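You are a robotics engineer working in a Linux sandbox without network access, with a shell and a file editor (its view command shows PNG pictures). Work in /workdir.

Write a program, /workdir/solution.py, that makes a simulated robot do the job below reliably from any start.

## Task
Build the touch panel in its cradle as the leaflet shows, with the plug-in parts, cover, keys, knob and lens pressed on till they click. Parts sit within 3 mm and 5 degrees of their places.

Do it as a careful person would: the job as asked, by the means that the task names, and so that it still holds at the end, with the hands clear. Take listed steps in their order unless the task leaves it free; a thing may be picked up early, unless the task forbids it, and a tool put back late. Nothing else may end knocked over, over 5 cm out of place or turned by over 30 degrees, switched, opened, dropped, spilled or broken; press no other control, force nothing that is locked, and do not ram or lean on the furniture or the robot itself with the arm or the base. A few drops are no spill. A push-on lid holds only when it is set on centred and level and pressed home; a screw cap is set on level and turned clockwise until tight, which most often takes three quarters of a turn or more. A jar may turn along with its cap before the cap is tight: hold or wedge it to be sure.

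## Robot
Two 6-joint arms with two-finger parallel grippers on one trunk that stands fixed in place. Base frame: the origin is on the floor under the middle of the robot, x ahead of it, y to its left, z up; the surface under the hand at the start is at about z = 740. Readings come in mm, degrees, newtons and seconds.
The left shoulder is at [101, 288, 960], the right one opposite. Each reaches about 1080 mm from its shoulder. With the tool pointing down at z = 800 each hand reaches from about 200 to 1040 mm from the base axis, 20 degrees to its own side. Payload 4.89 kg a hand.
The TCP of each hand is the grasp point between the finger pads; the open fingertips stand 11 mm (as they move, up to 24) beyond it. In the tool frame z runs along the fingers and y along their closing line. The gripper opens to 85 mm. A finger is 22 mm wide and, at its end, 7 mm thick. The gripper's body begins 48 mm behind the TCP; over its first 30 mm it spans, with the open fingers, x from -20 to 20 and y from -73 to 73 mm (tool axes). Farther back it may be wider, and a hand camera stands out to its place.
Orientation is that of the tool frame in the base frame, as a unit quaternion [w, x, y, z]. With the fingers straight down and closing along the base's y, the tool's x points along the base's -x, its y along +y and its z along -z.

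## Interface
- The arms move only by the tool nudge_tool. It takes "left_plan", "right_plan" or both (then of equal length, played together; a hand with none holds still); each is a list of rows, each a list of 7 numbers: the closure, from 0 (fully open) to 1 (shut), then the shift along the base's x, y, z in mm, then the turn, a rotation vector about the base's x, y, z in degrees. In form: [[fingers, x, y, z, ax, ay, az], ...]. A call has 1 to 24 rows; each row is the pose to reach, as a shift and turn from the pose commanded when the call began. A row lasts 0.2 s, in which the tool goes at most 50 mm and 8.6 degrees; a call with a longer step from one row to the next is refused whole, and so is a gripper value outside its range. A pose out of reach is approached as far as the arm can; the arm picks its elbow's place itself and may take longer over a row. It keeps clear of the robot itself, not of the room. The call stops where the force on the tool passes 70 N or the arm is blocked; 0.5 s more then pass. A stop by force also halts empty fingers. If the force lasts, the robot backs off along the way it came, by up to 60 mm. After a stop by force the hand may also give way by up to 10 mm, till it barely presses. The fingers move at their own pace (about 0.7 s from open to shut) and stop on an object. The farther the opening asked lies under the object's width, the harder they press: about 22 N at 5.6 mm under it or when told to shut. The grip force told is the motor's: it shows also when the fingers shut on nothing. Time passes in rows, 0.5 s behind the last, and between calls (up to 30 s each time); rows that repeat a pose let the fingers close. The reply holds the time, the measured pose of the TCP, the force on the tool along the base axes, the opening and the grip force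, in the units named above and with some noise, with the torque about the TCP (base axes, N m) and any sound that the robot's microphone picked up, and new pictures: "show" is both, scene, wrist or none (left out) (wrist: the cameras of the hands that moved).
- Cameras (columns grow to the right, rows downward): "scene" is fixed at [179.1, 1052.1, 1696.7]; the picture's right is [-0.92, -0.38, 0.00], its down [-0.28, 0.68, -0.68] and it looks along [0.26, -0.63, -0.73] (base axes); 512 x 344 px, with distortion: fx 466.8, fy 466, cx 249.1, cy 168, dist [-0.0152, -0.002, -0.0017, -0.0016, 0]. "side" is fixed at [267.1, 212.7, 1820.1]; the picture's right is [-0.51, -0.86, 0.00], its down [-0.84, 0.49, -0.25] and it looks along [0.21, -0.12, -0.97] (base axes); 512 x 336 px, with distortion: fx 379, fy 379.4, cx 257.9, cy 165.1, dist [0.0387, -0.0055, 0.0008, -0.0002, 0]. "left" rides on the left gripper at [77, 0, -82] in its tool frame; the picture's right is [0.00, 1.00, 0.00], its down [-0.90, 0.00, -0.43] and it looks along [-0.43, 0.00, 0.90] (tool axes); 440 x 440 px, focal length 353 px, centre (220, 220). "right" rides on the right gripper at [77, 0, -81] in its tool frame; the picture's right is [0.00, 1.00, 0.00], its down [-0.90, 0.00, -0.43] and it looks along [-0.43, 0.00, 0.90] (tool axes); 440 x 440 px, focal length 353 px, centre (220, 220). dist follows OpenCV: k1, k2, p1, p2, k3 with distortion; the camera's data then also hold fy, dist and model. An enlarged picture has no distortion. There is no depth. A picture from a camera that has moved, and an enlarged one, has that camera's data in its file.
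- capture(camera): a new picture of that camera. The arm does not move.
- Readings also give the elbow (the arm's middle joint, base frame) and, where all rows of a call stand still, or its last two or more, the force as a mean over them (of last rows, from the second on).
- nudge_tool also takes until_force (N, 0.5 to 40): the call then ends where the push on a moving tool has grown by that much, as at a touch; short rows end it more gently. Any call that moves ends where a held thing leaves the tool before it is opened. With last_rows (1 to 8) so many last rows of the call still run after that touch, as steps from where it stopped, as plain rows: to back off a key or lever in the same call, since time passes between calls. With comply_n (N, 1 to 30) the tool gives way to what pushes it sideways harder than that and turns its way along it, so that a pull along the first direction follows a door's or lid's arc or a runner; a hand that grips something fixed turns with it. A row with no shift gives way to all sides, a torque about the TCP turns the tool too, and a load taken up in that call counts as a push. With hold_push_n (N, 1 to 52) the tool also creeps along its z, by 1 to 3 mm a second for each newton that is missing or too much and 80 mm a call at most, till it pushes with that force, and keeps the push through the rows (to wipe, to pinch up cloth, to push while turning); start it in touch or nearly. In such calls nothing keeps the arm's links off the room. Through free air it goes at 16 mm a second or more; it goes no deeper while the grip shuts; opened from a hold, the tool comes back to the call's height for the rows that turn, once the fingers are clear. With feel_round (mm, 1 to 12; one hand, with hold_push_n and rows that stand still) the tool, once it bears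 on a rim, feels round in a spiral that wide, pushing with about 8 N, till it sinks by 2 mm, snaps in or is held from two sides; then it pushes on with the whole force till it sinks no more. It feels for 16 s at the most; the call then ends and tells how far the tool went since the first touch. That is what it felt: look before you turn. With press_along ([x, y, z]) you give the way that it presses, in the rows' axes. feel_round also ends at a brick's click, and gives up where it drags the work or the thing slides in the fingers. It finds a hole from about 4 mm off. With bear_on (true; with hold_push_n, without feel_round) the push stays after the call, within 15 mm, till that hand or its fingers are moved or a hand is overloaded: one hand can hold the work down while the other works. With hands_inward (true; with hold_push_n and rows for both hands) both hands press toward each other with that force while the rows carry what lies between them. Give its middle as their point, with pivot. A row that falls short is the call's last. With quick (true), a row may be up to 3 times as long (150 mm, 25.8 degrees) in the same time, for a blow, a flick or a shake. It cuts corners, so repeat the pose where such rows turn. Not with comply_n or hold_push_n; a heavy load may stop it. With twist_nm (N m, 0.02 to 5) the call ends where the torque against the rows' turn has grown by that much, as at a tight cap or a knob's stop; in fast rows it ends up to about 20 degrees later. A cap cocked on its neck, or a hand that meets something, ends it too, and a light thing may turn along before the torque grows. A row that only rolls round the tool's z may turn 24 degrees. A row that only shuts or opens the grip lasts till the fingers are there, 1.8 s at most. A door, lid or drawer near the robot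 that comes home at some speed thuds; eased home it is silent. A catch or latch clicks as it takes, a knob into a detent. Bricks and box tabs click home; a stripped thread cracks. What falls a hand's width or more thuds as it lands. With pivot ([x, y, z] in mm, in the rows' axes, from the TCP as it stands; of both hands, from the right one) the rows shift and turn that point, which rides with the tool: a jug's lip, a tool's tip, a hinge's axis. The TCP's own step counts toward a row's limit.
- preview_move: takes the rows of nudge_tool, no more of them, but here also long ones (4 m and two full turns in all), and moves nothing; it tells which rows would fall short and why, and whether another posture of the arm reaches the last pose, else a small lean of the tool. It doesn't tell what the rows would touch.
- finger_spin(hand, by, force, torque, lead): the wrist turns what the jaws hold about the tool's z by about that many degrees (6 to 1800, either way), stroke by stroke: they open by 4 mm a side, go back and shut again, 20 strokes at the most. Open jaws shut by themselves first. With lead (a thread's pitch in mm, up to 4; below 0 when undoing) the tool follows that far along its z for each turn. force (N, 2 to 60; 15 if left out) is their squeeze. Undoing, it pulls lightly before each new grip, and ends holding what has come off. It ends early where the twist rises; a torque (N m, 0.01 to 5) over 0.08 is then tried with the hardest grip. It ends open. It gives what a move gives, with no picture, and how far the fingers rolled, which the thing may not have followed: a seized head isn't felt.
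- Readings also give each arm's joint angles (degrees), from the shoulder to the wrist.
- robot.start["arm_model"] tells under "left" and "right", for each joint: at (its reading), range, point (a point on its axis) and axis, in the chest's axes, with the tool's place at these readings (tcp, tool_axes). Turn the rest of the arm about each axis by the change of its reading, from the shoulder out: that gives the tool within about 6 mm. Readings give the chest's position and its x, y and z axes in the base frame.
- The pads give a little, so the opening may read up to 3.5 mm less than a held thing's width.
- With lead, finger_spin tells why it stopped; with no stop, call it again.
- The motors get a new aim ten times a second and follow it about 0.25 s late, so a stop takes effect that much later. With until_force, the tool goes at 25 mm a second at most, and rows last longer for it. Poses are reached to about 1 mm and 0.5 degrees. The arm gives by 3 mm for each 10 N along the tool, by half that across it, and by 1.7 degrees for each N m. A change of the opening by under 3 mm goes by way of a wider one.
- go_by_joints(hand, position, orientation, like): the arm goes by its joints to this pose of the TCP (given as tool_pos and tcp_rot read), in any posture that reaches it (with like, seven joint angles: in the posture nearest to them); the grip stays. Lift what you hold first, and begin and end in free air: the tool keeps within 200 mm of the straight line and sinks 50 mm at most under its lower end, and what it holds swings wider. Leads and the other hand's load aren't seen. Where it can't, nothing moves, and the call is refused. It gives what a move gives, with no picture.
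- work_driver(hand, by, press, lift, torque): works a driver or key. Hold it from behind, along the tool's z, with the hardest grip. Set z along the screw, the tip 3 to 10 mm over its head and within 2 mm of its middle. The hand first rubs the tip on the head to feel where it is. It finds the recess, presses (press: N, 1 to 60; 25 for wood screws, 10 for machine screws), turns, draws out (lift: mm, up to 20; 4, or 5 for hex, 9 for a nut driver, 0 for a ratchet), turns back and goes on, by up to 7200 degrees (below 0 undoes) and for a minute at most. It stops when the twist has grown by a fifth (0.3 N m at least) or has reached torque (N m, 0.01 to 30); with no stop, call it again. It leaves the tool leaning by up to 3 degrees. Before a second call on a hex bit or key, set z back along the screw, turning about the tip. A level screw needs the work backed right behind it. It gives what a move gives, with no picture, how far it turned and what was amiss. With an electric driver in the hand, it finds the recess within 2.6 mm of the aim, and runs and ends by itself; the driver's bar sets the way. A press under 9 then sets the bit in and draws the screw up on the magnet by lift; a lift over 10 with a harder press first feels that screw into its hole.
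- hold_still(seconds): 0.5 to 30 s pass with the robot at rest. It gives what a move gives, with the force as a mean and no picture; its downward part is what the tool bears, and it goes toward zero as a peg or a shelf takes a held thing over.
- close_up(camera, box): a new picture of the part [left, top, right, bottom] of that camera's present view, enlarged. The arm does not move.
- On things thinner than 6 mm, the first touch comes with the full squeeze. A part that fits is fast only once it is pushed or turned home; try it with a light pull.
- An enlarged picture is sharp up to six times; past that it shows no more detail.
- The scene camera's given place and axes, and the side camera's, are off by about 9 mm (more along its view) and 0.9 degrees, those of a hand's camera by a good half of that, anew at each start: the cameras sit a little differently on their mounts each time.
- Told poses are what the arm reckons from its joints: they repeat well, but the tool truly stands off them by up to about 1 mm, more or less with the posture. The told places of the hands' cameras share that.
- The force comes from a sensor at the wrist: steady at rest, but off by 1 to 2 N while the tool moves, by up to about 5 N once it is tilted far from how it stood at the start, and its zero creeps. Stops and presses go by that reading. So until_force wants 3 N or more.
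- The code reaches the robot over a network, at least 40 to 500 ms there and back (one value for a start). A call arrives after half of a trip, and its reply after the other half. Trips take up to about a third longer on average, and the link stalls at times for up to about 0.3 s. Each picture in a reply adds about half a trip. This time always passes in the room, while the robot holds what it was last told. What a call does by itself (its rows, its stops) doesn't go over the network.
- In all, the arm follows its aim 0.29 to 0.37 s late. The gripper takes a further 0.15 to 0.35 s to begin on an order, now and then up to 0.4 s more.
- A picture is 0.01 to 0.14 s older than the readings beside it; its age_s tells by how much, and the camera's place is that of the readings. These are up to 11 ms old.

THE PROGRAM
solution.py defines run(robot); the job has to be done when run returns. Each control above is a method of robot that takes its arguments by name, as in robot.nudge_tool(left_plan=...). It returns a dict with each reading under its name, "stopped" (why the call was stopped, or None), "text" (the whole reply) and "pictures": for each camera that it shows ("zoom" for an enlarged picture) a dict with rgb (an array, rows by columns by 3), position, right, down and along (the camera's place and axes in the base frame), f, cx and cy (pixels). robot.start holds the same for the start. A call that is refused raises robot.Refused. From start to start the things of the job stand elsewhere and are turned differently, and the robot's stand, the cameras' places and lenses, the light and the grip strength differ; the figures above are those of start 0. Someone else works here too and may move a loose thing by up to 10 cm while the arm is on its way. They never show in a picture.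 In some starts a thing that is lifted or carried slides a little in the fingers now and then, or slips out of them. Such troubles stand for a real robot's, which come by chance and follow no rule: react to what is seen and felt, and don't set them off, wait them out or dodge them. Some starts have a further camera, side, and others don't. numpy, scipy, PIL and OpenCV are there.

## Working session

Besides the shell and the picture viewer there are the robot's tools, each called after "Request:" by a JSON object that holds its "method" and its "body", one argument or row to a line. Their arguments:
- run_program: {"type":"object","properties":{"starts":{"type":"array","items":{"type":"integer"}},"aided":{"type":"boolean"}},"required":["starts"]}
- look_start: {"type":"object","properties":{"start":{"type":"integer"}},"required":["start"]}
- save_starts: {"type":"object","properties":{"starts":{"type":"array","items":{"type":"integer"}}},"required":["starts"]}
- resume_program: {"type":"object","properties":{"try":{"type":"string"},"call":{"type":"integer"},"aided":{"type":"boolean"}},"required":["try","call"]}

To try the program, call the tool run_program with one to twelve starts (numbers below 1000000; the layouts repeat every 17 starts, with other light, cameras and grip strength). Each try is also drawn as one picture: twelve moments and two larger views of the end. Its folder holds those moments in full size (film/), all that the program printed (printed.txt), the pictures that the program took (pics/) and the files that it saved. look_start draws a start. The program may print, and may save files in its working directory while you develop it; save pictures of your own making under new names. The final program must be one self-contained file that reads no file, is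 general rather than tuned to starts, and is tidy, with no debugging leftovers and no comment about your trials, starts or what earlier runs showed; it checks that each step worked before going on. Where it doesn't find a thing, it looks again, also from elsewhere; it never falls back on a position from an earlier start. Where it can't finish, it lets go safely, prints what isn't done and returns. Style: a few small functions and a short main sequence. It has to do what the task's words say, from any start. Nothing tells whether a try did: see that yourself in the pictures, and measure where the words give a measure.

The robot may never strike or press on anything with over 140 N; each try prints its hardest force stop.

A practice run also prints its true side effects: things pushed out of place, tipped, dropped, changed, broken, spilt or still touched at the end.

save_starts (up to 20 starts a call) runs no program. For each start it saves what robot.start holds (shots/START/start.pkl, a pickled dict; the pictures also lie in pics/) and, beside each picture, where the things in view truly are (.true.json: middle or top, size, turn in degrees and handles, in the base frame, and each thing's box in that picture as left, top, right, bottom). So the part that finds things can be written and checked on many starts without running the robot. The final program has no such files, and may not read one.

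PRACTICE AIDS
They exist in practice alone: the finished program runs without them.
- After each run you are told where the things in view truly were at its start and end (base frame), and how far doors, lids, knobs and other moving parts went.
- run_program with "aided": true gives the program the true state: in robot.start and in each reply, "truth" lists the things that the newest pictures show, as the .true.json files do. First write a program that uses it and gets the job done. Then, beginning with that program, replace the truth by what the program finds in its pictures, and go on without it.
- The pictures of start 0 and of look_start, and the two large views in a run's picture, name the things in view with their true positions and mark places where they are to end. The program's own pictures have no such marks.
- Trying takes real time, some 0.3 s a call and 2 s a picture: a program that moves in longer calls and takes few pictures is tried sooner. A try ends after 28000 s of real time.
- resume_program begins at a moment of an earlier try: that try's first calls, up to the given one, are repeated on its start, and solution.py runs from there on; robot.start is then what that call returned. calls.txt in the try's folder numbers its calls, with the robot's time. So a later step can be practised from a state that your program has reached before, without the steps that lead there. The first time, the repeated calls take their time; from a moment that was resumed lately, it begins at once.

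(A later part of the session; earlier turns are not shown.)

```bash
cd /workdir; cat src/a_geom.py src/b_parts.py
```

```text
"""Builds the touch panel in its cradle, in the order of the leaflet.

Each part is found by its colour and then by fitting its edges in the pictures
of a hand camera. Lengths are in mm, angles in degrees, forces in newtons.
"""
from contextlib import suppress
from dataclasses import dataclass
from functools import cached_property, lru_cache, partial
from itertools import product

import cv2
import numpy as np
from scipy.ndimage import gaussian_filter, map_coordinates
from scipy.spatial.transform import Rotation

# ---------------------------------------------------------------- poses

UP = np.array([0.0, 0.0, 1.0])


def pose(x=0.0, y=0.0, z=0.0, ax=0.0, ay=0.0, az=0.0):
    """A 4x4 pose from a shift (mm) and a rotation vector (degrees)."""
    T = np.eye(4)
    T[:3, :3] = cv2.Rodrigues(np.radians([ax, ay, az]))[0]
    T[:3, 3] = x, y, z
    return T


def inv(T):
    return np.linalg.inv(T)


def apply(T, points):
    return np.asarray(points, float) @ T[:3, :3].T + T[:3, 3]


def norm(v):
    return np.linalg.norm(v, axis=-1)


def unit(v):
    return v / np.maximum(norm(v), 1e-9)[..., None]


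def wrap(angle, period=360.0):
    return (angle + period / 2) % period - period / 2


def yaw_of(T):
    return np.degrees(np.arctan2(T[1, 0], T[0, 0]))


def tilt_of(T):
    return np.degrees(np.arccos(np.clip(T[2, 2], -1, 1)))


def step_between(A, B):
    """Shift and turn, in base axes, that lead from pose A to pose B."""
    turn = Rotation.from_matrix(B[:3, :3] @ A[:3, :3].T).as_rotvec(degrees=True)
    return np.r_[B[:3, 3] - A[:3, 3], turn]


def stepped(T, step):
    """T after a shift and a turn about its own origin, both in base axes."""
    S = pose(*step)
    S[:3, :3] = S[:3, :3] @ T[:3, :3]
    S[:3, 3] += T[:3, 3]
    return S


def raised(T, dz):
    return pose(z=dz) @ T


def levelled(T, z=None):
    """T without its tilt, and at the height z if one is given."""
    return pose(*T[:2, 3], T[2, 3] if z is None else z, az=yaw_of(T))


def apart(A, B):
    return norm(A[:2, 3] - B[:2, 3])


# ---------------------------------------------------------------- shapes

CORNERS = np.array([[1, 1], [-1, 1], [-1, -1], [1, -1]])
MAP_MIDDLE = 120


def outline(size, z, at=(0, 0), inset=0.0):
    """Corners of a rectangle (size is a pair) or a circle (size is a diameter)."""
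    if np.isscalar(size):
        a = np.linspace(0, 2 * np.pi, 36 if size > 11 else 16, endpoint=False)
        xy = (size / 2 - inset) * np.c_[np.cos(a), np.sin(a)]
    else:
        xy = (np.array(size) / 2 - inset) * CORNERS
    return np.c_[xy + at, np.full(len(xy), z)]


def edge_table(*columns):
    """One row for each edge: its two ends and the normals of its two faces."""
    return np.stack(np.broadcast_arrays(*columns), -2).reshape(-1, 4, 3)


def solid(size, profile, at=(0, 0), drawn=True, opaque=True):
    """A convex body as (edges, planes, vertices); profile lists z or (z, inset)."""
    levels = [(p, 0.0) if np.isscalar(p) else p for p in profile]
    V = np.array([outline(size, z, at, inset) for z, inset in levels])
    W = np.roll(V, -1, 1)
    sides = unit(np.cross((W - V)[:-1], V[1:] - V[:-1]))
    cap = np.broadcast_to(UP, V[:1].shape)
    faces = np.concatenate([-cap, sides, cap])
    edges = np.concatenate([edge_table(V, W, faces[:-1], faces[1:]),
                            edge_table(V[:-1], V[1:], sides, np.roll(sides, 1, 1))])
    planes = np.c_[sides.reshape(-1, 3), -(sides * V[:-1]).sum(-1).ravel()]
    planes = np.vstack([planes, [0, 0, -1, levels[0][0]], [0, 0, 1, -levels[-1][0]]])
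    return edges if drawn else edges[:0], planes if opaque else None, V.reshape(-1, 3)


def mark(size, z, at=(0, 0), facing=UP):
    """The rim of a hole or of a print on a level face."""
    V = outline(size, z, at)
    return edge_table(V, np.roll(V, -1, 0), facing, facing), None, V


class Shape:
    """Some solids and marks, with points along their edges."""

    def __init__(self, spacing, *pieces):
        edges = np.concatenate([p[0] for p in pieces])
        self.hulls = [p[1] for p in pieces if p[1] is not None]
        self.vertices = [p[2] for p in pieces]
        lengths = norm(edges[:, 1] - edges[:, 0])
        counts = np.ceil(lengths / spacing).astype(int)
        along = np.concatenate([(np.arange(n) + 0.5) / n for n in counts])[:, None]
        a, b, self.face1, self.face2 = np.repeat(edges, counts, 0).transpose(1, 0, 2)
        self.points = a + (b - a) * along
        self.tangents = unit(b - a)
        bend = (self.face1 * self.face2).sum(1)
        self.sharp = (bend < 0.8) | (bend > 0.99999)

    def heights(self, T):
        return apply(T, np.concatenate(self.vertices))[:, 2]

    def relief(self, T):
        """A map of its heights at the pose T, one cell to the mm."""
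        tops = np.zeros((2 * MAP_MIDDLE,) * 2)
        for V in sorted((apply(T, vertices) for vertices in self.vertices), key=lambda V: V[:, 2].max()):
            corners = (V[:, :2] + MAP_MIDDLE).round().astype(np.int32)
            cv2.fillConvexPoly(tops, cv2.convexHull(corners), V[:, 2].max())
        return tops

    def hides(self, points, eye):
        """Which of the points the solids hide from the eye (in the shape's frame)."""
        hidden = np.zeros(len(points), bool)
        for planes in self.hulls:
            depth = points @ planes[:, :3].T + planes[:, 3] + 0.03
            rate = (eye - points) @ planes[:, :3].T + 1e-9
            enter = np.where(rate < 0, -depth / rate, 0).max(1)
            hidden |= enter < np.where(rate > 0, -depth / rate, 1).min(1)
        return hidden

    def edges_from(self, eye):
        """Indices of the points that show as an edge from the eye."""
        rays = eye - self.points
        front1, front2 = (rays * self.face1).sum(1) > 0, (rays * self.face2).sum(1) > 0
        index = np.flatnonzero((front1 != front2) | (front1 & self.sharp))
        return index[~self.hides(self.points[index], eye)]
# ---------------------------------------------------------------- the parts
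# A part's frame has its origin under its middle; seen from the panel's front,
# x runs to the right, y to the back and z up.

@dataclass(eq=False)
class Kind:
    name: str
    colour: str
    size: object            # footprint: (length, width) or a diameter
    height: float           # of its main body
    symmetry: float         # the least turn about z that leaves it the same
    shape: Shape
    grips: tuple = ()       # (x, y, fingertip height, yaw of the hand, width held)
    clicks: bool = False    # when it is pressed home
    tumbles: tuple = ()     # turns about x and y in which it may lie after a fall

    @property
    def radius(self):
        return norm(outline(self.size, 0)).max()

    @property
    def small(self):
        return self.radius < 30

    @property
    def angular(self):
        return not np.isscalar(self.size)

    def middle(self, T):
        return T @ pose(z=self.height / 2)

    def resting(self, T, level):
        return raised(T, level - min(T[2, 3], self.shape.heights(T).min()))

    def lies(self, centre):
        """The ways that it may lie with its middle at that place."""
        return [centre @ pose(az=yaw) @ pose(ax=ax, ay=ay) @ pose(z=-self.height / 2)
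                for ax, ay in ((0, 0), *self.tumbles)
                for yaw in np.arange(0, 360 if (ax + ay) % 180 else self.symmetry, 45)]

    def patch(self, margin):
        """A grid of points over the footprint and a margin round it."""
        x, y = np.broadcast_to(self.size, 2) / 2 + margin
        return np.mgrid[-x:x:25j, -y:y:25j, 0:1].reshape(3, -1).T


def brackets(inner, thick, arm, profile, at=(0, 0), bevel=0.0):
    """Four L-shaped corner guides round a pocket of half size inner."""
    (x, y), (low, high) = inner, profile
    walls = [((arm + thick, thick), (x + (thick - arm) / 2, y + thick / 2), (0, 1)),
             ((thick, arm), (x + thick / 2, y - arm / 2), (1, 0))]
    return [solid(size, [low, high - bevel, (high, bevel * (CORNERS * c * side < 0))], c * mid + at)
            for c in CORNERS for size, mid, side in walls]


ASLANT, ON_SIDE, ON_FRONT, ON_HEAD = (0, 52), (0, 90), (90, 0), (0, 180)


def round_part(name, colour, diameter, profile, tips, tumbles, *details, clicks=True):
    return Kind(name, colour, diameter, profile[-1][0], 15, Shape(1.0, solid(diameter, profile), *details),
                ((0, 0, tips, 0, diameter),), clicks, tumbles)


def block_part(name, colour, size, profile, tips, tumbles, *details):
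    square = size[0] == size[1]
    grips = ((0, 0, tips, 0, size[1]), (0, 0, tips, 90, size[0]))
    return Kind(name, colour, size, profile[-1][0], 90 if square else 180,
                Shape(1.0, solid(size, profile), *details), grips[:1] if square else grips, True, tumbles)


def pane(name, colour, thick, window, tips):
    shape = Shape(3.0, solid((96, 54), [0, thick]), mark(window, thick))
    return Kind(name, colour, (96, 54), thick, 180, shape,
                tuple((x, 0, tips, 0, 54) for x in (0, 12, -12, 22, -22)))


POSTS = CORNERS * (72, 42)
WINDOW = (-12, 14)
KEY_HOLES = {"green": (-54, -33), "yellow": (-24, -33), "blue": (6, -33), "red": (36, -33)}
LENS_HOLE, SHAFT = (64, -33), (64, 14)
RELAY_SOCKETS, TERMINAL_SOCKET, BUZZER_SOCKET = [(-44, 19), (-44, -19)], (46, -19), (46, 19)

CRADLE = Kind("cradle", "black", (215, 155), 10, 360, Shape(
    4.0, solid((215, 155), [0.3, 9.7]), *brackets((85.45, 55.45), 7.2, 16, (10, 17), bevel=2.5),
    *[mark(7.8, 12.3, c * (100.6, 70.6)) for c in CORNERS]))
SHELL = Kind("back shell", "grey", (170, 110), 14, 180, Shape(
    4.0, solid((170, 110), [2.3, 7.8]), solid((163.6, 103.6), [7.8, 11.9], opaque=False),
    solid((163.5, 103.5), [7.8, 9.8], drawn=False), mark((158.8, 98.8), 14),
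    *[solid(4.8, [12, 39.2, (43, 1.4)], at) for at in POSTS]),
    ((0, -52.2, 4, 0, 5.6), (25, -52.2, 4, 0, 5.6), (-25, -52.2, 4, 0, 5.6), (82.2, 0, 4, 90, 5.6)))
BOARD = Kind("circuit board", "green", (156, 96), 1.6, 360, Shape(
    3.0, solid((156, 96), [0, 1.6]), solid((33.6, 23.5), [1.6, 13.1]),
    *[solid((24.4, 17.4), [1.6, 6.3], at) for at in RELAY_SOCKETS],
    solid((32.6, 16.6), [1.6, 6.6], TERMINAL_SOCKET), solid(19.2, [1.6, 5.5], BUZZER_SOCKET),
    *[mark(6.25, 1.6, at) for at in POSTS]),
    ((0, 0, 4, 0, 24), (0, 0, 4, 90, 34)))
CARRIER = Kind("display carrier", "blue or black", (156, 96), 2.4, 360, Shape(
    3.0, solid((156, 96), [0, 2.4]), solid((105.8, 13.8), [2.4, 10.3], (-9, -33)),
    *brackets((48.55, 27.5), 2.35, 10, (2.4, 11.6), WINDOW, bevel=1.2),
    *[mark(7.4, 11, at) for at in KEY_HOLES.values()], *[mark(6.25, 2.4, at) for at in POSTS]),
    ((-5, -33, 3.6, 0, 14),))
DISPLAY = pane("display module", "neutral", 6.6, (89.8, 47.8), 0.3)
GLASS = pane("cover glass", "tinted", 2.8, (86, 44), -1.5)
COVER = Kind("front cover", "white", (170, 110), 42.4, 360, Shape(
    3.0, solid((170, 110), [0, 42.4]), mark((90, 48), 42.4, WINDOW), mark(9, 42.4, LENS_HOLE),
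    solid((101.9, 3.9), [42.4, 55.2], (-12, 42)), solid(5.9, [44.4, 53.7], SHAFT),
    *[solid((3.9, 48), [42.4, 55.2], (x, 16)) for x in (-61, 37)],
    *[mark((10, 10), 42.4, at) for at in KEY_HOLES.values()],
    *[mark((14, 3), 42.4, (x, -47)) for x, _ in KEY_HOLES.values()]),
    ((0, 42, 44, 0, 4), (37, 8, 44, 90, 4)), True)
SPACER = round_part("spacer", "white", 12, [0.5, (21.8, 0)], 12, (ON_SIDE,), mark(7.8, 21.8), clicks=False)
BUZZER = round_part("buzzer", "black", 14, [0.5, (14.4, 0)], 6, (ON_SIDE, ON_HEAD), mark(2.6, 14.5))
KNOB = round_part("knob", "black", 24.4, [1, 14.7, (16.4, 1.1)], 4, (ON_SIDE, ON_HEAD), mark(9, 0.5, facing=-UP))
LENS = round_part("lens", "amber", 15, [4.9, 14, (17, 1.5)], 6.5, (ASLANT, ON_SIDE, ON_HEAD),
                  solid(7.6, [0, 4.9]))
RELAY = block_part("relay", "orange", (20, 13), [0.8, (16, 0)], 7, (ON_SIDE, ON_FRONT, ON_HEAD),
                   mark((14.6, 7.9), 16.3), mark((4.6, 3.6), 16.3))
TERMINAL = block_part("terminal block", "green", (28, 12), [0.6, (17, 0)], 7, (ON_SIDE, ON_FRONT, ON_HEAD),
                      *[mark(3.8, 17.2, (x, 0)) for x in range(-10, 11, 5)])
KEYS = {colour: block_part(colour + " key cap", colour, (16, 16), [5, 15, (16, 1)], 7,
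                           (ASLANT, ON_SIDE, ON_HEAD), solid((8.2, 8.2), [0, 5])) for colour in KEY_HOLES}


@dataclass(eq=False)
class Step:
    kind: Kind
    host: Kind              # the part that it sits on
    seat: np.ndarray        # its pose on that part
    entry: float            # how far over its seat it first meets something


STEPS = [
    Step(SHELL, CRADLE, pose(0, 0, 10), 7),
    Step(BOARD, SHELL, pose(0, 0, 10), 33),
    Step(BUZZER, BOARD, pose(*BUZZER_SOCKET, 1.6), 4),
    Step(TERMINAL, BOARD, pose(*TERMINAL_SOCKET, 1.6), 5),
    *[Step(RELAY, BOARD, pose(*at, 1.6), 5) for at in RELAY_SOCKETS],
    *[Step(SPACER, SHELL, pose(*at, 11.6), 31.4) for at in POSTS[[1, 0, 2, 3]]],
    Step(CARRIER, SHELL, pose(0, 0, 34), 9),
    Step(DISPLAY, CARRIER, pose(*WINDOW, 2.8), 9),
    Step(GLASS, CARRIER, pose(*WINDOW, 9.6), 3),
    Step(COVER, SHELL, pose(0, 0, 8), 38),
    *[Step(KEYS[colour], COVER, pose(*at, 37.4), 5) for colour, at in KEY_HOLES.items()],
    Step(LENS, COVER, pose(*LENS_HOLE, 37.4), 5),
    Step(KNOB, COVER, pose(*SHAFT, 44.4), 9.5),
]


def tip_reach(opening):
    """How far the fingertips stand beyond the TCP at this opening."""
    return np.interp(opening, [0, 13, 25, 43, 54, 64, 75, 85],
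                     [23.9, 24.3, 24.0, 22.2, 20.3, 17.9, 14.6, 10.9])


@lru_cache
def fingers(opening):
    """The gripper's fingers in the hand's frame: z up, y along the closing line."""
    tip, pieces = -tip_reach(opening), []
    for side in (-1, 1):
        for width, near, far, low, high in ((22, 0.5, 7, 0, 38), (16, 7, 13, 6, 38), (34, 0, 32, 36, 70)):
            middle = side * (opening + near + far) / 2
            pieces.append(solid((width, far - near), [tip + low, tip + high], (0, middle)))
    return Shape(4.0, *pieces)
```

```bash
cd /workdir; cat src/c_vision.py
```

```text
# ---------------------------------------------------------------- pictures

BENCH_Z = 740.0
BENCH_TINT = np.array([-0.19, 0.15])    # log R/G and log B/G of the bench mat in white light
HUES = {"red": (-22, 30, 0.4), "orange": (-60, -20, 0.35), "amber": (-82, -46, 0.45),
        "yellow": (-105, -70, 0.45), "green": (-170, -120, 0.28), "blue": (98, 130, 0.4),
        "teal": (158, 230, 0.1), "bench": (122, 162, 0.14)}     # hue from, to; least saturation


def log_colours(rgb):
    return np.log(cv2.GaussianBlur(rgb.astype(np.float32), (0, 0), 1.0) + 8)


def tint_of(logs):
    return logs[..., [0, 2]] - logs[..., [1]]


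def bench_colour(logs, guess=None):
    """The mat's log colour among these pixels: it is the wide bluish area."""
    logs = logs.reshape(-1, 3)[::7]
    if guess is None:
        guess = logs[np.argsort(2 * logs[:, 2] - logs[:, 1] - logs[:, 0])[int(0.7 * len(logs))]]
    for reach in (0.1, 0.07, 0.07):
        near = norm(tint_of(logs - guess)) < reach
        if near.mean() > 0.1:
            guess = np.median(logs[near], 0)
    return guess


def camera_pose(picture):
    axes = np.column_stack([picture[k] for k in ("right", "down", "along")])
    return pose(*picture["position"], *Rotation.from_matrix(axes).as_rotvec(degrees=True))


class View:
    """A picture of a hand's camera."""

    def __init__(self, hand, picture):
        self.hand, self.hand_at, self.fingers = hand, hand.at, fingers(hand.opening)
        self.rgb, self.f = np.asarray(picture["rgb"]), picture["f"]
        self.centre = np.array([picture["cx"], picture["cy"]]) - 0.5
        self.size = np.array(self.rgb.shape[1::-1])

    @property
    def camera(self):
        return self.hand_at @ self.hand.mount

    def project(self, points):
        q = apply(inv(self.camera), points)
        return q[..., :2] / np.maximum(q[..., 2:], 1.0) * self.f + self.centre

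    def on_level(self, pixels, z):
        """The points at height z that these pixels show."""
        rays = np.c_[(pixels - self.centre) / self.f, np.ones(len(pixels))] @ self.camera[:3, :3].T
        return self.camera[:3, 3] + rays * (z - self.camera[2, 3]) / rays[:, 2:]

    def scale(self, T):
        """Pixels to the mm at the pose T."""
        return self.f / (inv(self.camera) @ T)[2, 3]

    def sample(self, image, points):
        """Values of an image where the points show; zero outside the picture."""
        uv = self.project(points).astype(np.float32)
        grid = uv.reshape(len(uv), -1, 2)
        return cv2.remap(np.asarray(image, np.float32), grid, None, cv2.INTER_LINEAR).reshape(uv.shape[:-1])

    def silhouette(self, shape, T, grow=0):
        mask = np.zeros(self.rgb.shape[:2], np.uint8)
        for vertices in shape.vertices:
            corners = self.project(apply(T, vertices)).round().astype(np.int32)
            cv2.fillConvexPoly(mask, cv2.convexHull(corners), 1)
        return cv2.dilate(mask, np.ones((2 * grow + 1,) * 2, np.uint8)) > 0

    def colours_ahead(self):
        """The log colours of the pixels that show the bench right before the robot."""
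        patch = Shape(100, solid((330, 800), [-1, 0], (595, 50)))
        shown = self.silhouette(patch, pose(z=BENCH_Z)) & ~self.silhouette(self.fingers, self.hand_at, 6)
        return log_colours(self.rgb)[shown]

    @cached_property
    def tones(self):
        return cv2.GaussianBlur(np.sqrt(self.rgb.astype(np.float32) * 255), (0, 0), 0.8)

    @cached_property
    def grain(self):
        return np.percentile(norm(np.diff(self.tones, axis=0)), 40)

    @cached_property
    def contrast(self):
        """How clear an edge each pixel lies on, 0 to 1, for eight directions of its normal."""
        dx, dy = (cv2.Sobel(self.tones, -1, *order) / 8 for order in ((1, 0), (0, 1)))
        slopes = np.array([norm(dx * np.cos(a) + dy * np.sin(a)) for a in np.arange(8) * np.pi / 8])
        slopes = np.maximum(slopes - 1.5 * np.median(slopes), 0).astype(np.float32)
        return slopes / (slopes + 6)

    @cached_property
    def colours(self):
        """A mask for each colour name, balanced on the bench mat."""
        logs = log_colours(self.rgb)
        logs -= bench_colour(logs, self.hand.mat)
        tint, light = tint_of(logs) + BENCH_TINT, logs.mean(-1)
        strength, hue = norm(tint), np.degrees(np.arctan2(tint[..., 1], tint[..., 0]))
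        masks = {name: ((hue - low) % 360 < high - low) & (strength > least)
                 for name, (low, high, least) in HUES.items()}
        neutral = (strength < 0.14) | (light < -0.85) & (strength < 0.3)
        masks["bench"] &= ~masks["blue"] & ~neutral
        masks.update(neutral=neutral, white=neutral & (light > -0.2), grey=neutral & (light < 0.15),
                     black=neutral & (light < -0.3), tinted=neutral | masks["teal"])
        masks.update({"blue or black": masks["blue"] | masks["black"], "any": True,
                      "vivid green": masks["green"] & (strength + logs[..., 1] / 2 > 0.6),
                      "pure black": masks["black"] & (tint[..., 0] > -0.05)})
        clear = ~self.silhouette(self.fingers, self.hand_at, 6)
        return {name: mask & clear for name, mask in masks.items()}

    def edges(self, shape, T, others=()):
        """The edge points of a shape at T that show: index, pixel and normal in the picture."""
        eye = self.camera[:3, 3]
        index = shape.edges_from(apply(inv(T), eye))
        points = apply(T, shape.points[index])
        pixels = self.project(points)
        shown = ((pixels > 3) & (pixels < self.size - 4)).all(1)
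        for other, at in ((self.fingers, self.hand_at), *others):
            shown &= ~other.hides(apply(inv(at), points), apply(inv(at), eye))
        along = unit(self.project(points + 0.1 * shape.tangents[index] @ T[:3, :3].T) - pixels)
        return index[shown], pixels[shown], (along[:, ::-1] * (1, -1))[shown]

    def edge_offsets(self, pixels, normals, reach):
        """How far along each normal the picture has an edge, in pixels; nan for none."""
        if not len(pixels):
            return np.zeros(0)
        steps = np.arange(-np.ceil(reach) - 1, np.ceil(reach) + 1.1, 0.5)
        lines = pixels[:, None] + steps[:, None] * normals[:, None]
        sideways = (normals[:, ::-1] * (1, -1))[:, None]
        tones = np.mean([cv2.remap(self.tones, (lines + k * sideways).astype(np.float32), None,
                                   cv2.INTER_CUBIC, borderMode=cv2.BORDER_REPLICATE)
                         for k in (-2, -1, 0, 1, 2)], 0)
        slope = norm(tones[:, 2:] - tones[:, :-2])
        before, here, after = slope[:, :-2], slope[:, 1:-1], slope[:, 2:]
        peaks = (here >= before) & (here > after) & (here > 2 + 2 * self.grain)
        merit = peaks * np.sqrt(here) * np.exp(-1.5 * (steps[2:-2] / reach) ** 2)
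        places = steps[2:-2] + 0.25 * (before - after) / np.minimum(before - 2 * here + after, -1e-6)
        return np.where(peaks.any(1), places[np.arange(len(places)), merit.argmax(1)], np.nan)


# ---------------------------------------------------------------- fitting shapes to pictures

def edge_equations(shape, view, T, reach, others=()):
    """Edge points, how a shift of each shows in the picture, its misfit and its weight."""
    index, pixels, normals = view.edges(shape, T, others)
    reach = max(2.0, reach * view.scale(T))
    offsets = view.edge_offsets(pixels, normals, reach)
    ok = np.isfinite(offsets)
    points, normals, offsets = apply(T, shape.points[index[ok]]), normals[ok], offsets[ok]
    q = apply(inv(view.camera), points)
    slopes = np.c_[normals, -(normals * q[:, :2]).sum(1) / q[:, 2]] @ view.camera[:3, :3].T
    weights = 4 / (1 + (3 * offsets / reach) ** 2)
    return points, slopes, offsets * q[:, 2] / view.f, weights


def twist_rows(points, slopes, frame):
    """The same slopes for a shift and a turn in the given frame."""
    slopes = slopes @ frame[:3, :3]
    return np.c_[slopes, np.radians(np.cross(apply(inv(frame), points), slopes))]


def improved(x, rows, misfits, weights, spread):
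    """One Gauss-Newton step; spread tells how far x is expected to lie from zero."""
    prior = 1 / np.maximum(spread, 1e-3) ** 2
    normal = rows.T @ (rows * weights[:, None]) + np.diag(prior)
    return x + np.linalg.solve(normal, rows.T @ (weights * misfits) - prior * x)


def fit(shape, views, T, spread, frame=None, others=(), reaches=(2, 1.5, 1, 0.7, 0.5, 0.5)):
    """The pose near T that lays the shape's edges on those in the views."""
    frame = T if frame is None else frame
    local, x = inv(frame) @ T, np.zeros(6)
    for reach in reaches:
        equations = [edge_equations(shape, v, frame @ pose(*x) @ local, reach, others) for v in views]
        points, slopes, misfits, weights = map(np.concatenate, zip(*equations))
        x = improved(x, twist_rows(points, slopes, frame @ pose(*x[:3])), misfits, weights, spread)
    return frame @ pose(*x) @ local


def edge_merits(shape, view, T, frame, steps, slack):
    """How well the shape's edges meet the picture's, within slack, after each step in the frame."""
    index, _, normals = view.edges(shape, T)
    if len(index) < 12:
        return 0
    few = slice(None, None, 1 + len(index) // 250)
    points = apply(inv(frame) @ T, shape.points[index[few]])
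    channel = np.round(np.arctan2(normals[few, 1], normals[few, 0]) * 8 / np.pi).astype(int) % 8
    turns = Rotation.from_rotvec(steps[:, 3:], degrees=True).as_matrix()
    moved = points @ turns.transpose(0, 2, 1) + steps[:, None, :3]
    uv = view.project(apply(frame, moved)).round().astype(int).clip(0, view.size - 1)
    slack *= view.scale(T)
    kernel = np.ones((2 * int(slack * 0.7) + 1,) * 2, np.uint8)
    maps = np.array([cv2.GaussianBlur(cv2.dilate(m, kernel), (0, 0), 0.4 + slack / 3) for m in view.contrast])
    return maps[channel, uv[..., 1], uv[..., 0]].mean(1)


def snap(shape, views, T, span, frame=None):
    """Coarse to fine search for the best edge match, within span along the frame's axes."""
    frame, span = T if frame is None else frame, np.array(span, float)
    count = {1: 15, 2: 15, 3: 11, 4: 7}.get(np.count_nonzero(span), 5)
    for _ in range(3):
        steps = np.array(list(product(*[np.linspace(-s, s, count if s else 1) for s in span])))
        merit = sum(edge_merits(shape, v, T, frame, steps, span[:3].max() / (count - 1)) for v in views)
        best = frame @ pose(*steps[np.argmax(merit - 0.002 * norm(steps / (span + 1e-9)))])
        T, frame, span = best @ inv(frame) @ T, best, span * 2.4 / (count - 1)
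    return T


def support(shape, view, T, others=()):
    """The share of a shape's edge points that the picture bears out."""
    _, pixels, normals = view.edges(shape, T, others)
    slack = max(1.0, 0.35 * view.scale(T))
    offsets = view.edge_offsets(pixels, normals, 1.5 * slack)
    return (np.abs(offsets) < slack).sum() / max(len(offsets), 30)


def likeness(kind, view, T):
    """How well a part at T explains the picture, by its edges and its colour; 0 to 1."""
    inside = view.silhouette(kind.shape, T)
    gap = 1 + int(view.scale(T))
    band = view.silhouette(kind.shape, T, 3 * gap) & ~view.silhouette(kind.shape, T, gap)
    share, spill = ((view.colours[kind.colour] & m).sum() / max(m.sum(), 1) for m in (inside, band))
    shown = len(view.edges(kind.shape, T)[0])
    whole = len(kind.shape.edges_from(apply(inv(T), view.camera[:3, 3])))
    return support(kind.shape, view, T) * min(1, share / 0.65) * (1 - spill / 2) * min(1, shown / whole / 0.8)


def footprint_kernel(corners, cell):
    """Weights that reward a colour inside a footprint and count it against all round."""
    half = int(norm(corners).max() / cell) + 7
    inside = np.zeros((2 * half + 1,) * 2, np.uint8)
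    cv2.fillConvexPoly(inside, cv2.convexHull((corners / cell + half).round().astype(np.int32)), 1)
    distance = cv2.distanceTransform(1 - inside, cv2.DIST_L2, 3)
    band = (distance > 1.5) & (distance < 4.5)
    return np.float32(inside / inside.sum()), np.float32(band / band.sum())


def blobs(kind, view, level, count):
    """Rough poses where a patch of the part's colour and size lies on the bench."""
    cell = np.min(kind.size) / (10 if kind.small else 22)
    z = level + kind.height * 0.6
    seen = view.on_level(view.size * np.array([[0, 0], [1, 0], [0, 0.85], [1, 0.85]]), z)
    xs, ys = (np.arange(seen[:, i].min(), seen[:, i].max(), cell) for i in (0, 1))
    grid = np.stack(np.broadcast_arrays(xs[None], ys[:, None], z), -1)
    colour, bench = (view.sample(view.colours[name], grid) for name in (kind.colour, "bench"))
    yaws = np.arange(0, min(kind.symmetry, 180), 15 if kind.small else 6)
    merits = []
    for yaw in yaws:
        inside, band = footprint_kernel(apply(pose(az=yaw), outline(kind.size, 0))[:, :2], cell)
        filled, spilt, free = (cv2.filter2D(m, -1, k, borderType=cv2.BORDER_CONSTANT)
                               for m, k in ((colour, inside), (colour, band), (bench, band)))
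        merits.append((filled - 0.7 * spilt) * np.minimum(1, free / 0.4))
    merit, turn, found = np.max(merits, 0), np.argmax(merits, 0), []
    while len(found) < count and merit.max() > 0.35:
        row, column = np.unravel_index(merit.argmax(), merit.shape)
        found.append(pose(xs[column], ys[row], level, az=yaws[turn[row, column]]))
        cv2.circle(merit, (int(column), int(row)), int(1.2 * kind.radius / cell), 0, -1)
    return found


def sightings(kind, view, level, count=3):
    """Where parts of this kind may lie in the view, as (likeness, pose), the best first."""
    found = []
    for rough in blobs(kind, view, level, count):
        slack = 4 if kind.small else 14
        turn = kind.angular * (45 if kind.small else 8)
        tries = []
        for flip in range(0, int(kind.symmetry), 90 if kind.small else 180):
            T = snap(kind.shape, [view], rough @ pose(az=flip), (slack, slack, 0, 0, 0, turn))
            T = fit(kind.shape, [view], T, (3, 3, 0 if kind.small else 3, 0, 0, turn))
            tries.append((likeness(kind, view, T), T))
        found.append(max(tries, key=lambda s: s[0]))
    return sorted(found, key=lambda s: -s[0])


def weighed(kind, views, T):
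    """Fits a guess to views from several sides; returns its score, its likeness and its pose."""
    span = (4, 4, 5, 0, 0, 25) if kind.small else (8, 8, 10, 0, 0, 4)
    reaches = (2, 1.5, 1, 1) if kind.small else (3, 2, 2, 1.5, 1, 1)
    T = snap(kind.shape, views, T, span, pose(*kind.middle(T)[:3, 3]))
    T = fit(kind.shape, views, T, (4, 4, 4, 4, 4, 4 * kind.angular), kind.middle(T), reaches=reaches)
    singly = [(v, fit(kind.shape, [v], T, (0.5, 0.5, 0, 0, 0, 0), pose(), reaches=(1, 0.7, 0.5))) for v in views]
    merit = np.mean([likeness(kind, v, U) for v, U in singly]) * (kind.shape.heights(T).min() > BENCH_Z - 5)
    return merit * np.sqrt(sum(len(v.edges(kind.shape, U)[0]) for v, U in singly)), merit, T


def best_pose(kind, views, guesses):
    """The likeness and pose of the best guess; a small part is also tried end for end, and propped up."""
    tries = sorted((weighed(kind, views, T) for T in guesses), key=lambda s: -s[0])
    if kind.small:
        flipped = [T @ pose(z=kind.height, ax=180) for _, _, T in tries[:2]]
        tries = sorted(tries + [weighed(kind, views, T) for T in flipped], key=lambda s: -s[0])
    if kind.small and 0.35 < tries[0][1] < 0.8:
        propped = [stepped(kind.middle(T), (0, 0, 0, ax, ay, 0)) @ pose(z=-kind.height / 2)
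                   for _, _, T in tries[:4] for ax, ay, _ in outline(44, 0)[::6]]
        tries = sorted(tries + [weighed(kind, views, T) for T in propped], key=lambda s: -s[0])
    log('poses', kind.name, [(round(a, 1), round(b, 2), round(tilt_of(T)), int(np.sign(T[:3, 2] @ tries[0][2][:3, 2]))) for a, b, T in tries[:6]])
    return tries[0][1:]
```

```bash
cd /workdir; cat src/d_hand.py
```

```text
# ---------------------------------------------------------------- the arms
# A hand's frame is its tool's, turned so that z points up; its camera looks along x.

TOOL_TO_HAND = np.diag([-1.0, 1.0, -1.0, 1.0])
FULL_OPENING = 85.0
ARM_OFFSET = 133.0          # how far the wrist stands beside the plane of its arm
ARM_REACH = (285.0, 855.0)  # of the upright hand, from the arm's first axis
WRIST = pose(z=242)         # in the hand's frame


class Setback(Exception):
    """Something didn't work out; the step may be tried again."""


class DeadEnd(Exception):
    """Something didn't work out, and another try won't mend it."""


@dataclass
class Load:
    kind: Kind
    held: np.ndarray        # the part's pose in the hand
    width: float            # between the fingers

    def __post_init__(self):
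        self.as_gripped = self.held

    def fills(self, opening):
        return max(0.7, self.width - 4.5) < opening < self.width + 3


class Hand:
    def __init__(self, robot, name):
        self.robot, self.name, self.side = robot, name, 1 if name == "left" else -1
        start = robot.start
        first_axis = np.array(start["arm_model"][name]["point"][0]) @ np.array(start["chest axes"])
        self.base = (first_axis + start["chest position"])[:2]
        self.mat = self.cradle = None   # the bench's colour and the cradle's pose, as this hand finds them
        self.load, self.clicks = None, 0
        self.read(start)
        self.aim, self.closure = self.at, 0.0
        picture = start["pictures"].get(name) or self.picture()
        self.mount = inv(self.at) @ camera_pose(picture)    # the camera's pose on the hand
        self.first_view = View(self, picture)

    def read(self, reply):
        w, x, y, z = reply[self.name + "_tcp_rot"]
        turn = Rotation.from_quat([x, y, z, w]).as_rotvec(degrees=True)
        self.at = pose(*reply[self.name + "_tool_pos"], *turn) @ TOOL_TO_HAND
        self.opening = reply[self.name + "_grip_width"]
        heard = " ".join(line for line in reply["text"].splitlines() if line.startswith("heard"))
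        self.clicks += heard.count("snap") + heard.count("click") - heard.count("pop")

    def distance(self, T):
        return norm(T[:2, 3] - self.base)

    def shortfall(self, T):
        return abs(self.distance(T) - np.clip(self.distance(T), *ARM_REACH))

    def heading(self, T):
        """The hand's yaw at T that leaves the wrist in the middle of its range."""
        dx, dy = (T @ WRIST)[:2, 3] - self.base
        beside = np.arcsin(min(1, ARM_OFFSET / np.hypot(dx, dy)))
        return np.degrees(np.arctan2(dy, dx) + self.side * beside)

    def twist(self, T):
        """How far the wrist is turned from the middle of its range."""
        return np.degrees(np.arctan2(*(pose(az=-self.heading(T)) @ T)[1, :2]))

    def may_lean(self, T):
        """Tells if camera, gripper and wrist stay off the bench with the fingertips on it like this."""
        outward = np.sin(np.arctan2((pose(az=-self.heading(T)) @ T)[0, 2], T[2, 2]))
        return T[2, 0] < 0.62 and abs(T[2, 1]) < 0.33 and T[2, 2] > max(0.52, 0.5 - 0.38 * outward)

    def route(self, A, goals, pace, turn_pace):
        """Poses along straight legs through the goals, turning the way the wrist can."""
        def numbers(T):
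            yaw = self.heading(T) + self.twist(T)
            return np.r_[T[:3, 3], step_between(pose(), pose(az=-yaw) @ T)[3:], yaw]

        poses = []
        for a, b in zip(map(numbers, (A, *goals)), map(numbers, goals)):
            count = int(max(norm((b - a)[:3]) / pace, norm((b - a)[3:]) / turn_pace)) + 1
            poses += [pose(*q[:3], az=q[6]) @ pose(0, 0, 0, *q[3:6]) for q in np.linspace(a, b, count + 1)[1:]]
        return poses

    def plan(self, poses):
        """The rows for these poses; a turn past half a turn goes on counting."""
        rows, turn = [], np.zeros(3)
        for T in poses:
            shift, short = np.split(step_between(self.aim, T), 2)
            turn = min(short, short - 360 * unit(short), key=lambda way: norm(way - turn))
            rows.append(np.r_[self.closure, shift, turn].tolist())
        return {self.name + "_plan": rows}

    def can_go(self, *goals):
        try:
            reply = self.robot.preview_move(**self.plan(self.route(self.aim, goals, 500, 80)))
        except self.robot.Refused:
            return False
        return "fall short" not in reply["text"]

    def move(self, *goals, pace=45, opening=None, rest=0, **options):
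        """Goes through the goals; returns why the robot stopped, or None."""
        if opening is not None:
            self.closure = float(np.clip(1 - opening / FULL_OPENING, 0, 1))
        poses, stopped = self.route(self.aim, goals, pace, 8) + [goals[-1]] * rest, None
        while poses and not stopped:
            rows, poses = poses[:21], poses[21:]
            reply = self.robot.nudge_tool(**self.plan(rows), **options)
            self.read(reply)
            short = norm(step_between(self.at, rows[-1])) > 3.5
            stopped = reply["stopped"] or ("fell short" if short else None)
            self.aim = self.at if stopped else rows[-1]
            if self.load and not self.load.fills(self.opening):
                raise Setback("it slipped in the fingers")
        return stopped

    def go(self, *goals, **options):
        """A move through free air."""
        stopped = self.move(*goals, **options)
        if stopped and ("fell short" in stopped or "left the tool" in stopped):
            stopped = self.move(goals[-1], **options)
        if stopped:
            raise Setback(f"the {self.name} hand didn't get there ({stopped})")

    def settle(self, goal, within=0.4):
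        """Corrects the aim until the hand truly stands at the goal."""
        for _ in range(4):
            error = step_between(self.at, goal)
            if max(norm(error[:2]), abs(error[2]) / 3, norm(error[3:])) < within:
                break
            self.go(stepped(self.aim, error), pace=5, rest=1)

    def set_opening(self, opening):
        if "left the tool" in (self.move(self.aim, opening=opening, rest=2) or ""):
            self.move(self.aim, rest=2)

    def push_down(self, depth, force, pace=2.0):
        """Sinks by depth at most, till the push has grown by force; tells if it has."""
        start = self.aim
        stopped = self.move(raised(start, -depth), pace=pace, until_force=force)
        if stopped:
            self.aim = raised(start, self.at[2, 3] - start[2, 3])
        return bool(stopped)

    def picture(self):
        return self.robot.capture(camera=self.name)["pictures"][self.name]

    def look(self, T=None, radius=None):
        """A new view, enlarged on the ball of that radius round T if one is given."""
        if T is not None:
            whole = self.first_view
            as_then = whole.hand_at @ inv(self.at) @ T
            half = max(radius * whole.scale(as_then), whole.size[0] / 12)
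            if half < 0.47 * whole.size.min():
                middle = whole.project(as_then[:3, 3]).clip(half, whole.size - half)
                box = np.r_[middle - half, middle - half].astype(int) + (0, 0, int(2 * half), int(2 * half))
                return View(self, self.robot.close_up(camera=self.name, box=box.tolist())["pictures"]["zoom"])
        return View(self, self.picture())

    def view_from_above(self, T, height, radius=None, yaw=None, slant=12):
        """Takes the open hand to where its camera sees T from that height, and looks."""
        yaw = yaw_of(self.aim) if yaw is None else yaw
        ahead = 77 - height * np.tan(np.radians(slant))
        for nearer, turn in product((0, 50, 100), (0, 45, -45, 90, -90, 135, -135, 180)):
            x, y = T[:2, 3] + nearer * unit(self.base + (400, 0) - T[:2, 3])
            goal = pose(x, y, T[2, 3] + height - 82, az=yaw + turn) @ pose(ahead)
            if self.shortfall(goal) < 20 and self.can_go(goal):
                self.go(goal, opening=FULL_OPENING, rest=2)
                return self.look(T if radius else None, radius)
        raise Setback(f"the {self.name} hand can't look at {T[:2, 3].round()}")

    def views_round(self, T, height, radius, slant):
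        return [self.view_from_above(T, height, radius, self.heading(T) + turn, slant) for turn in (-120, 0, 120)]
```

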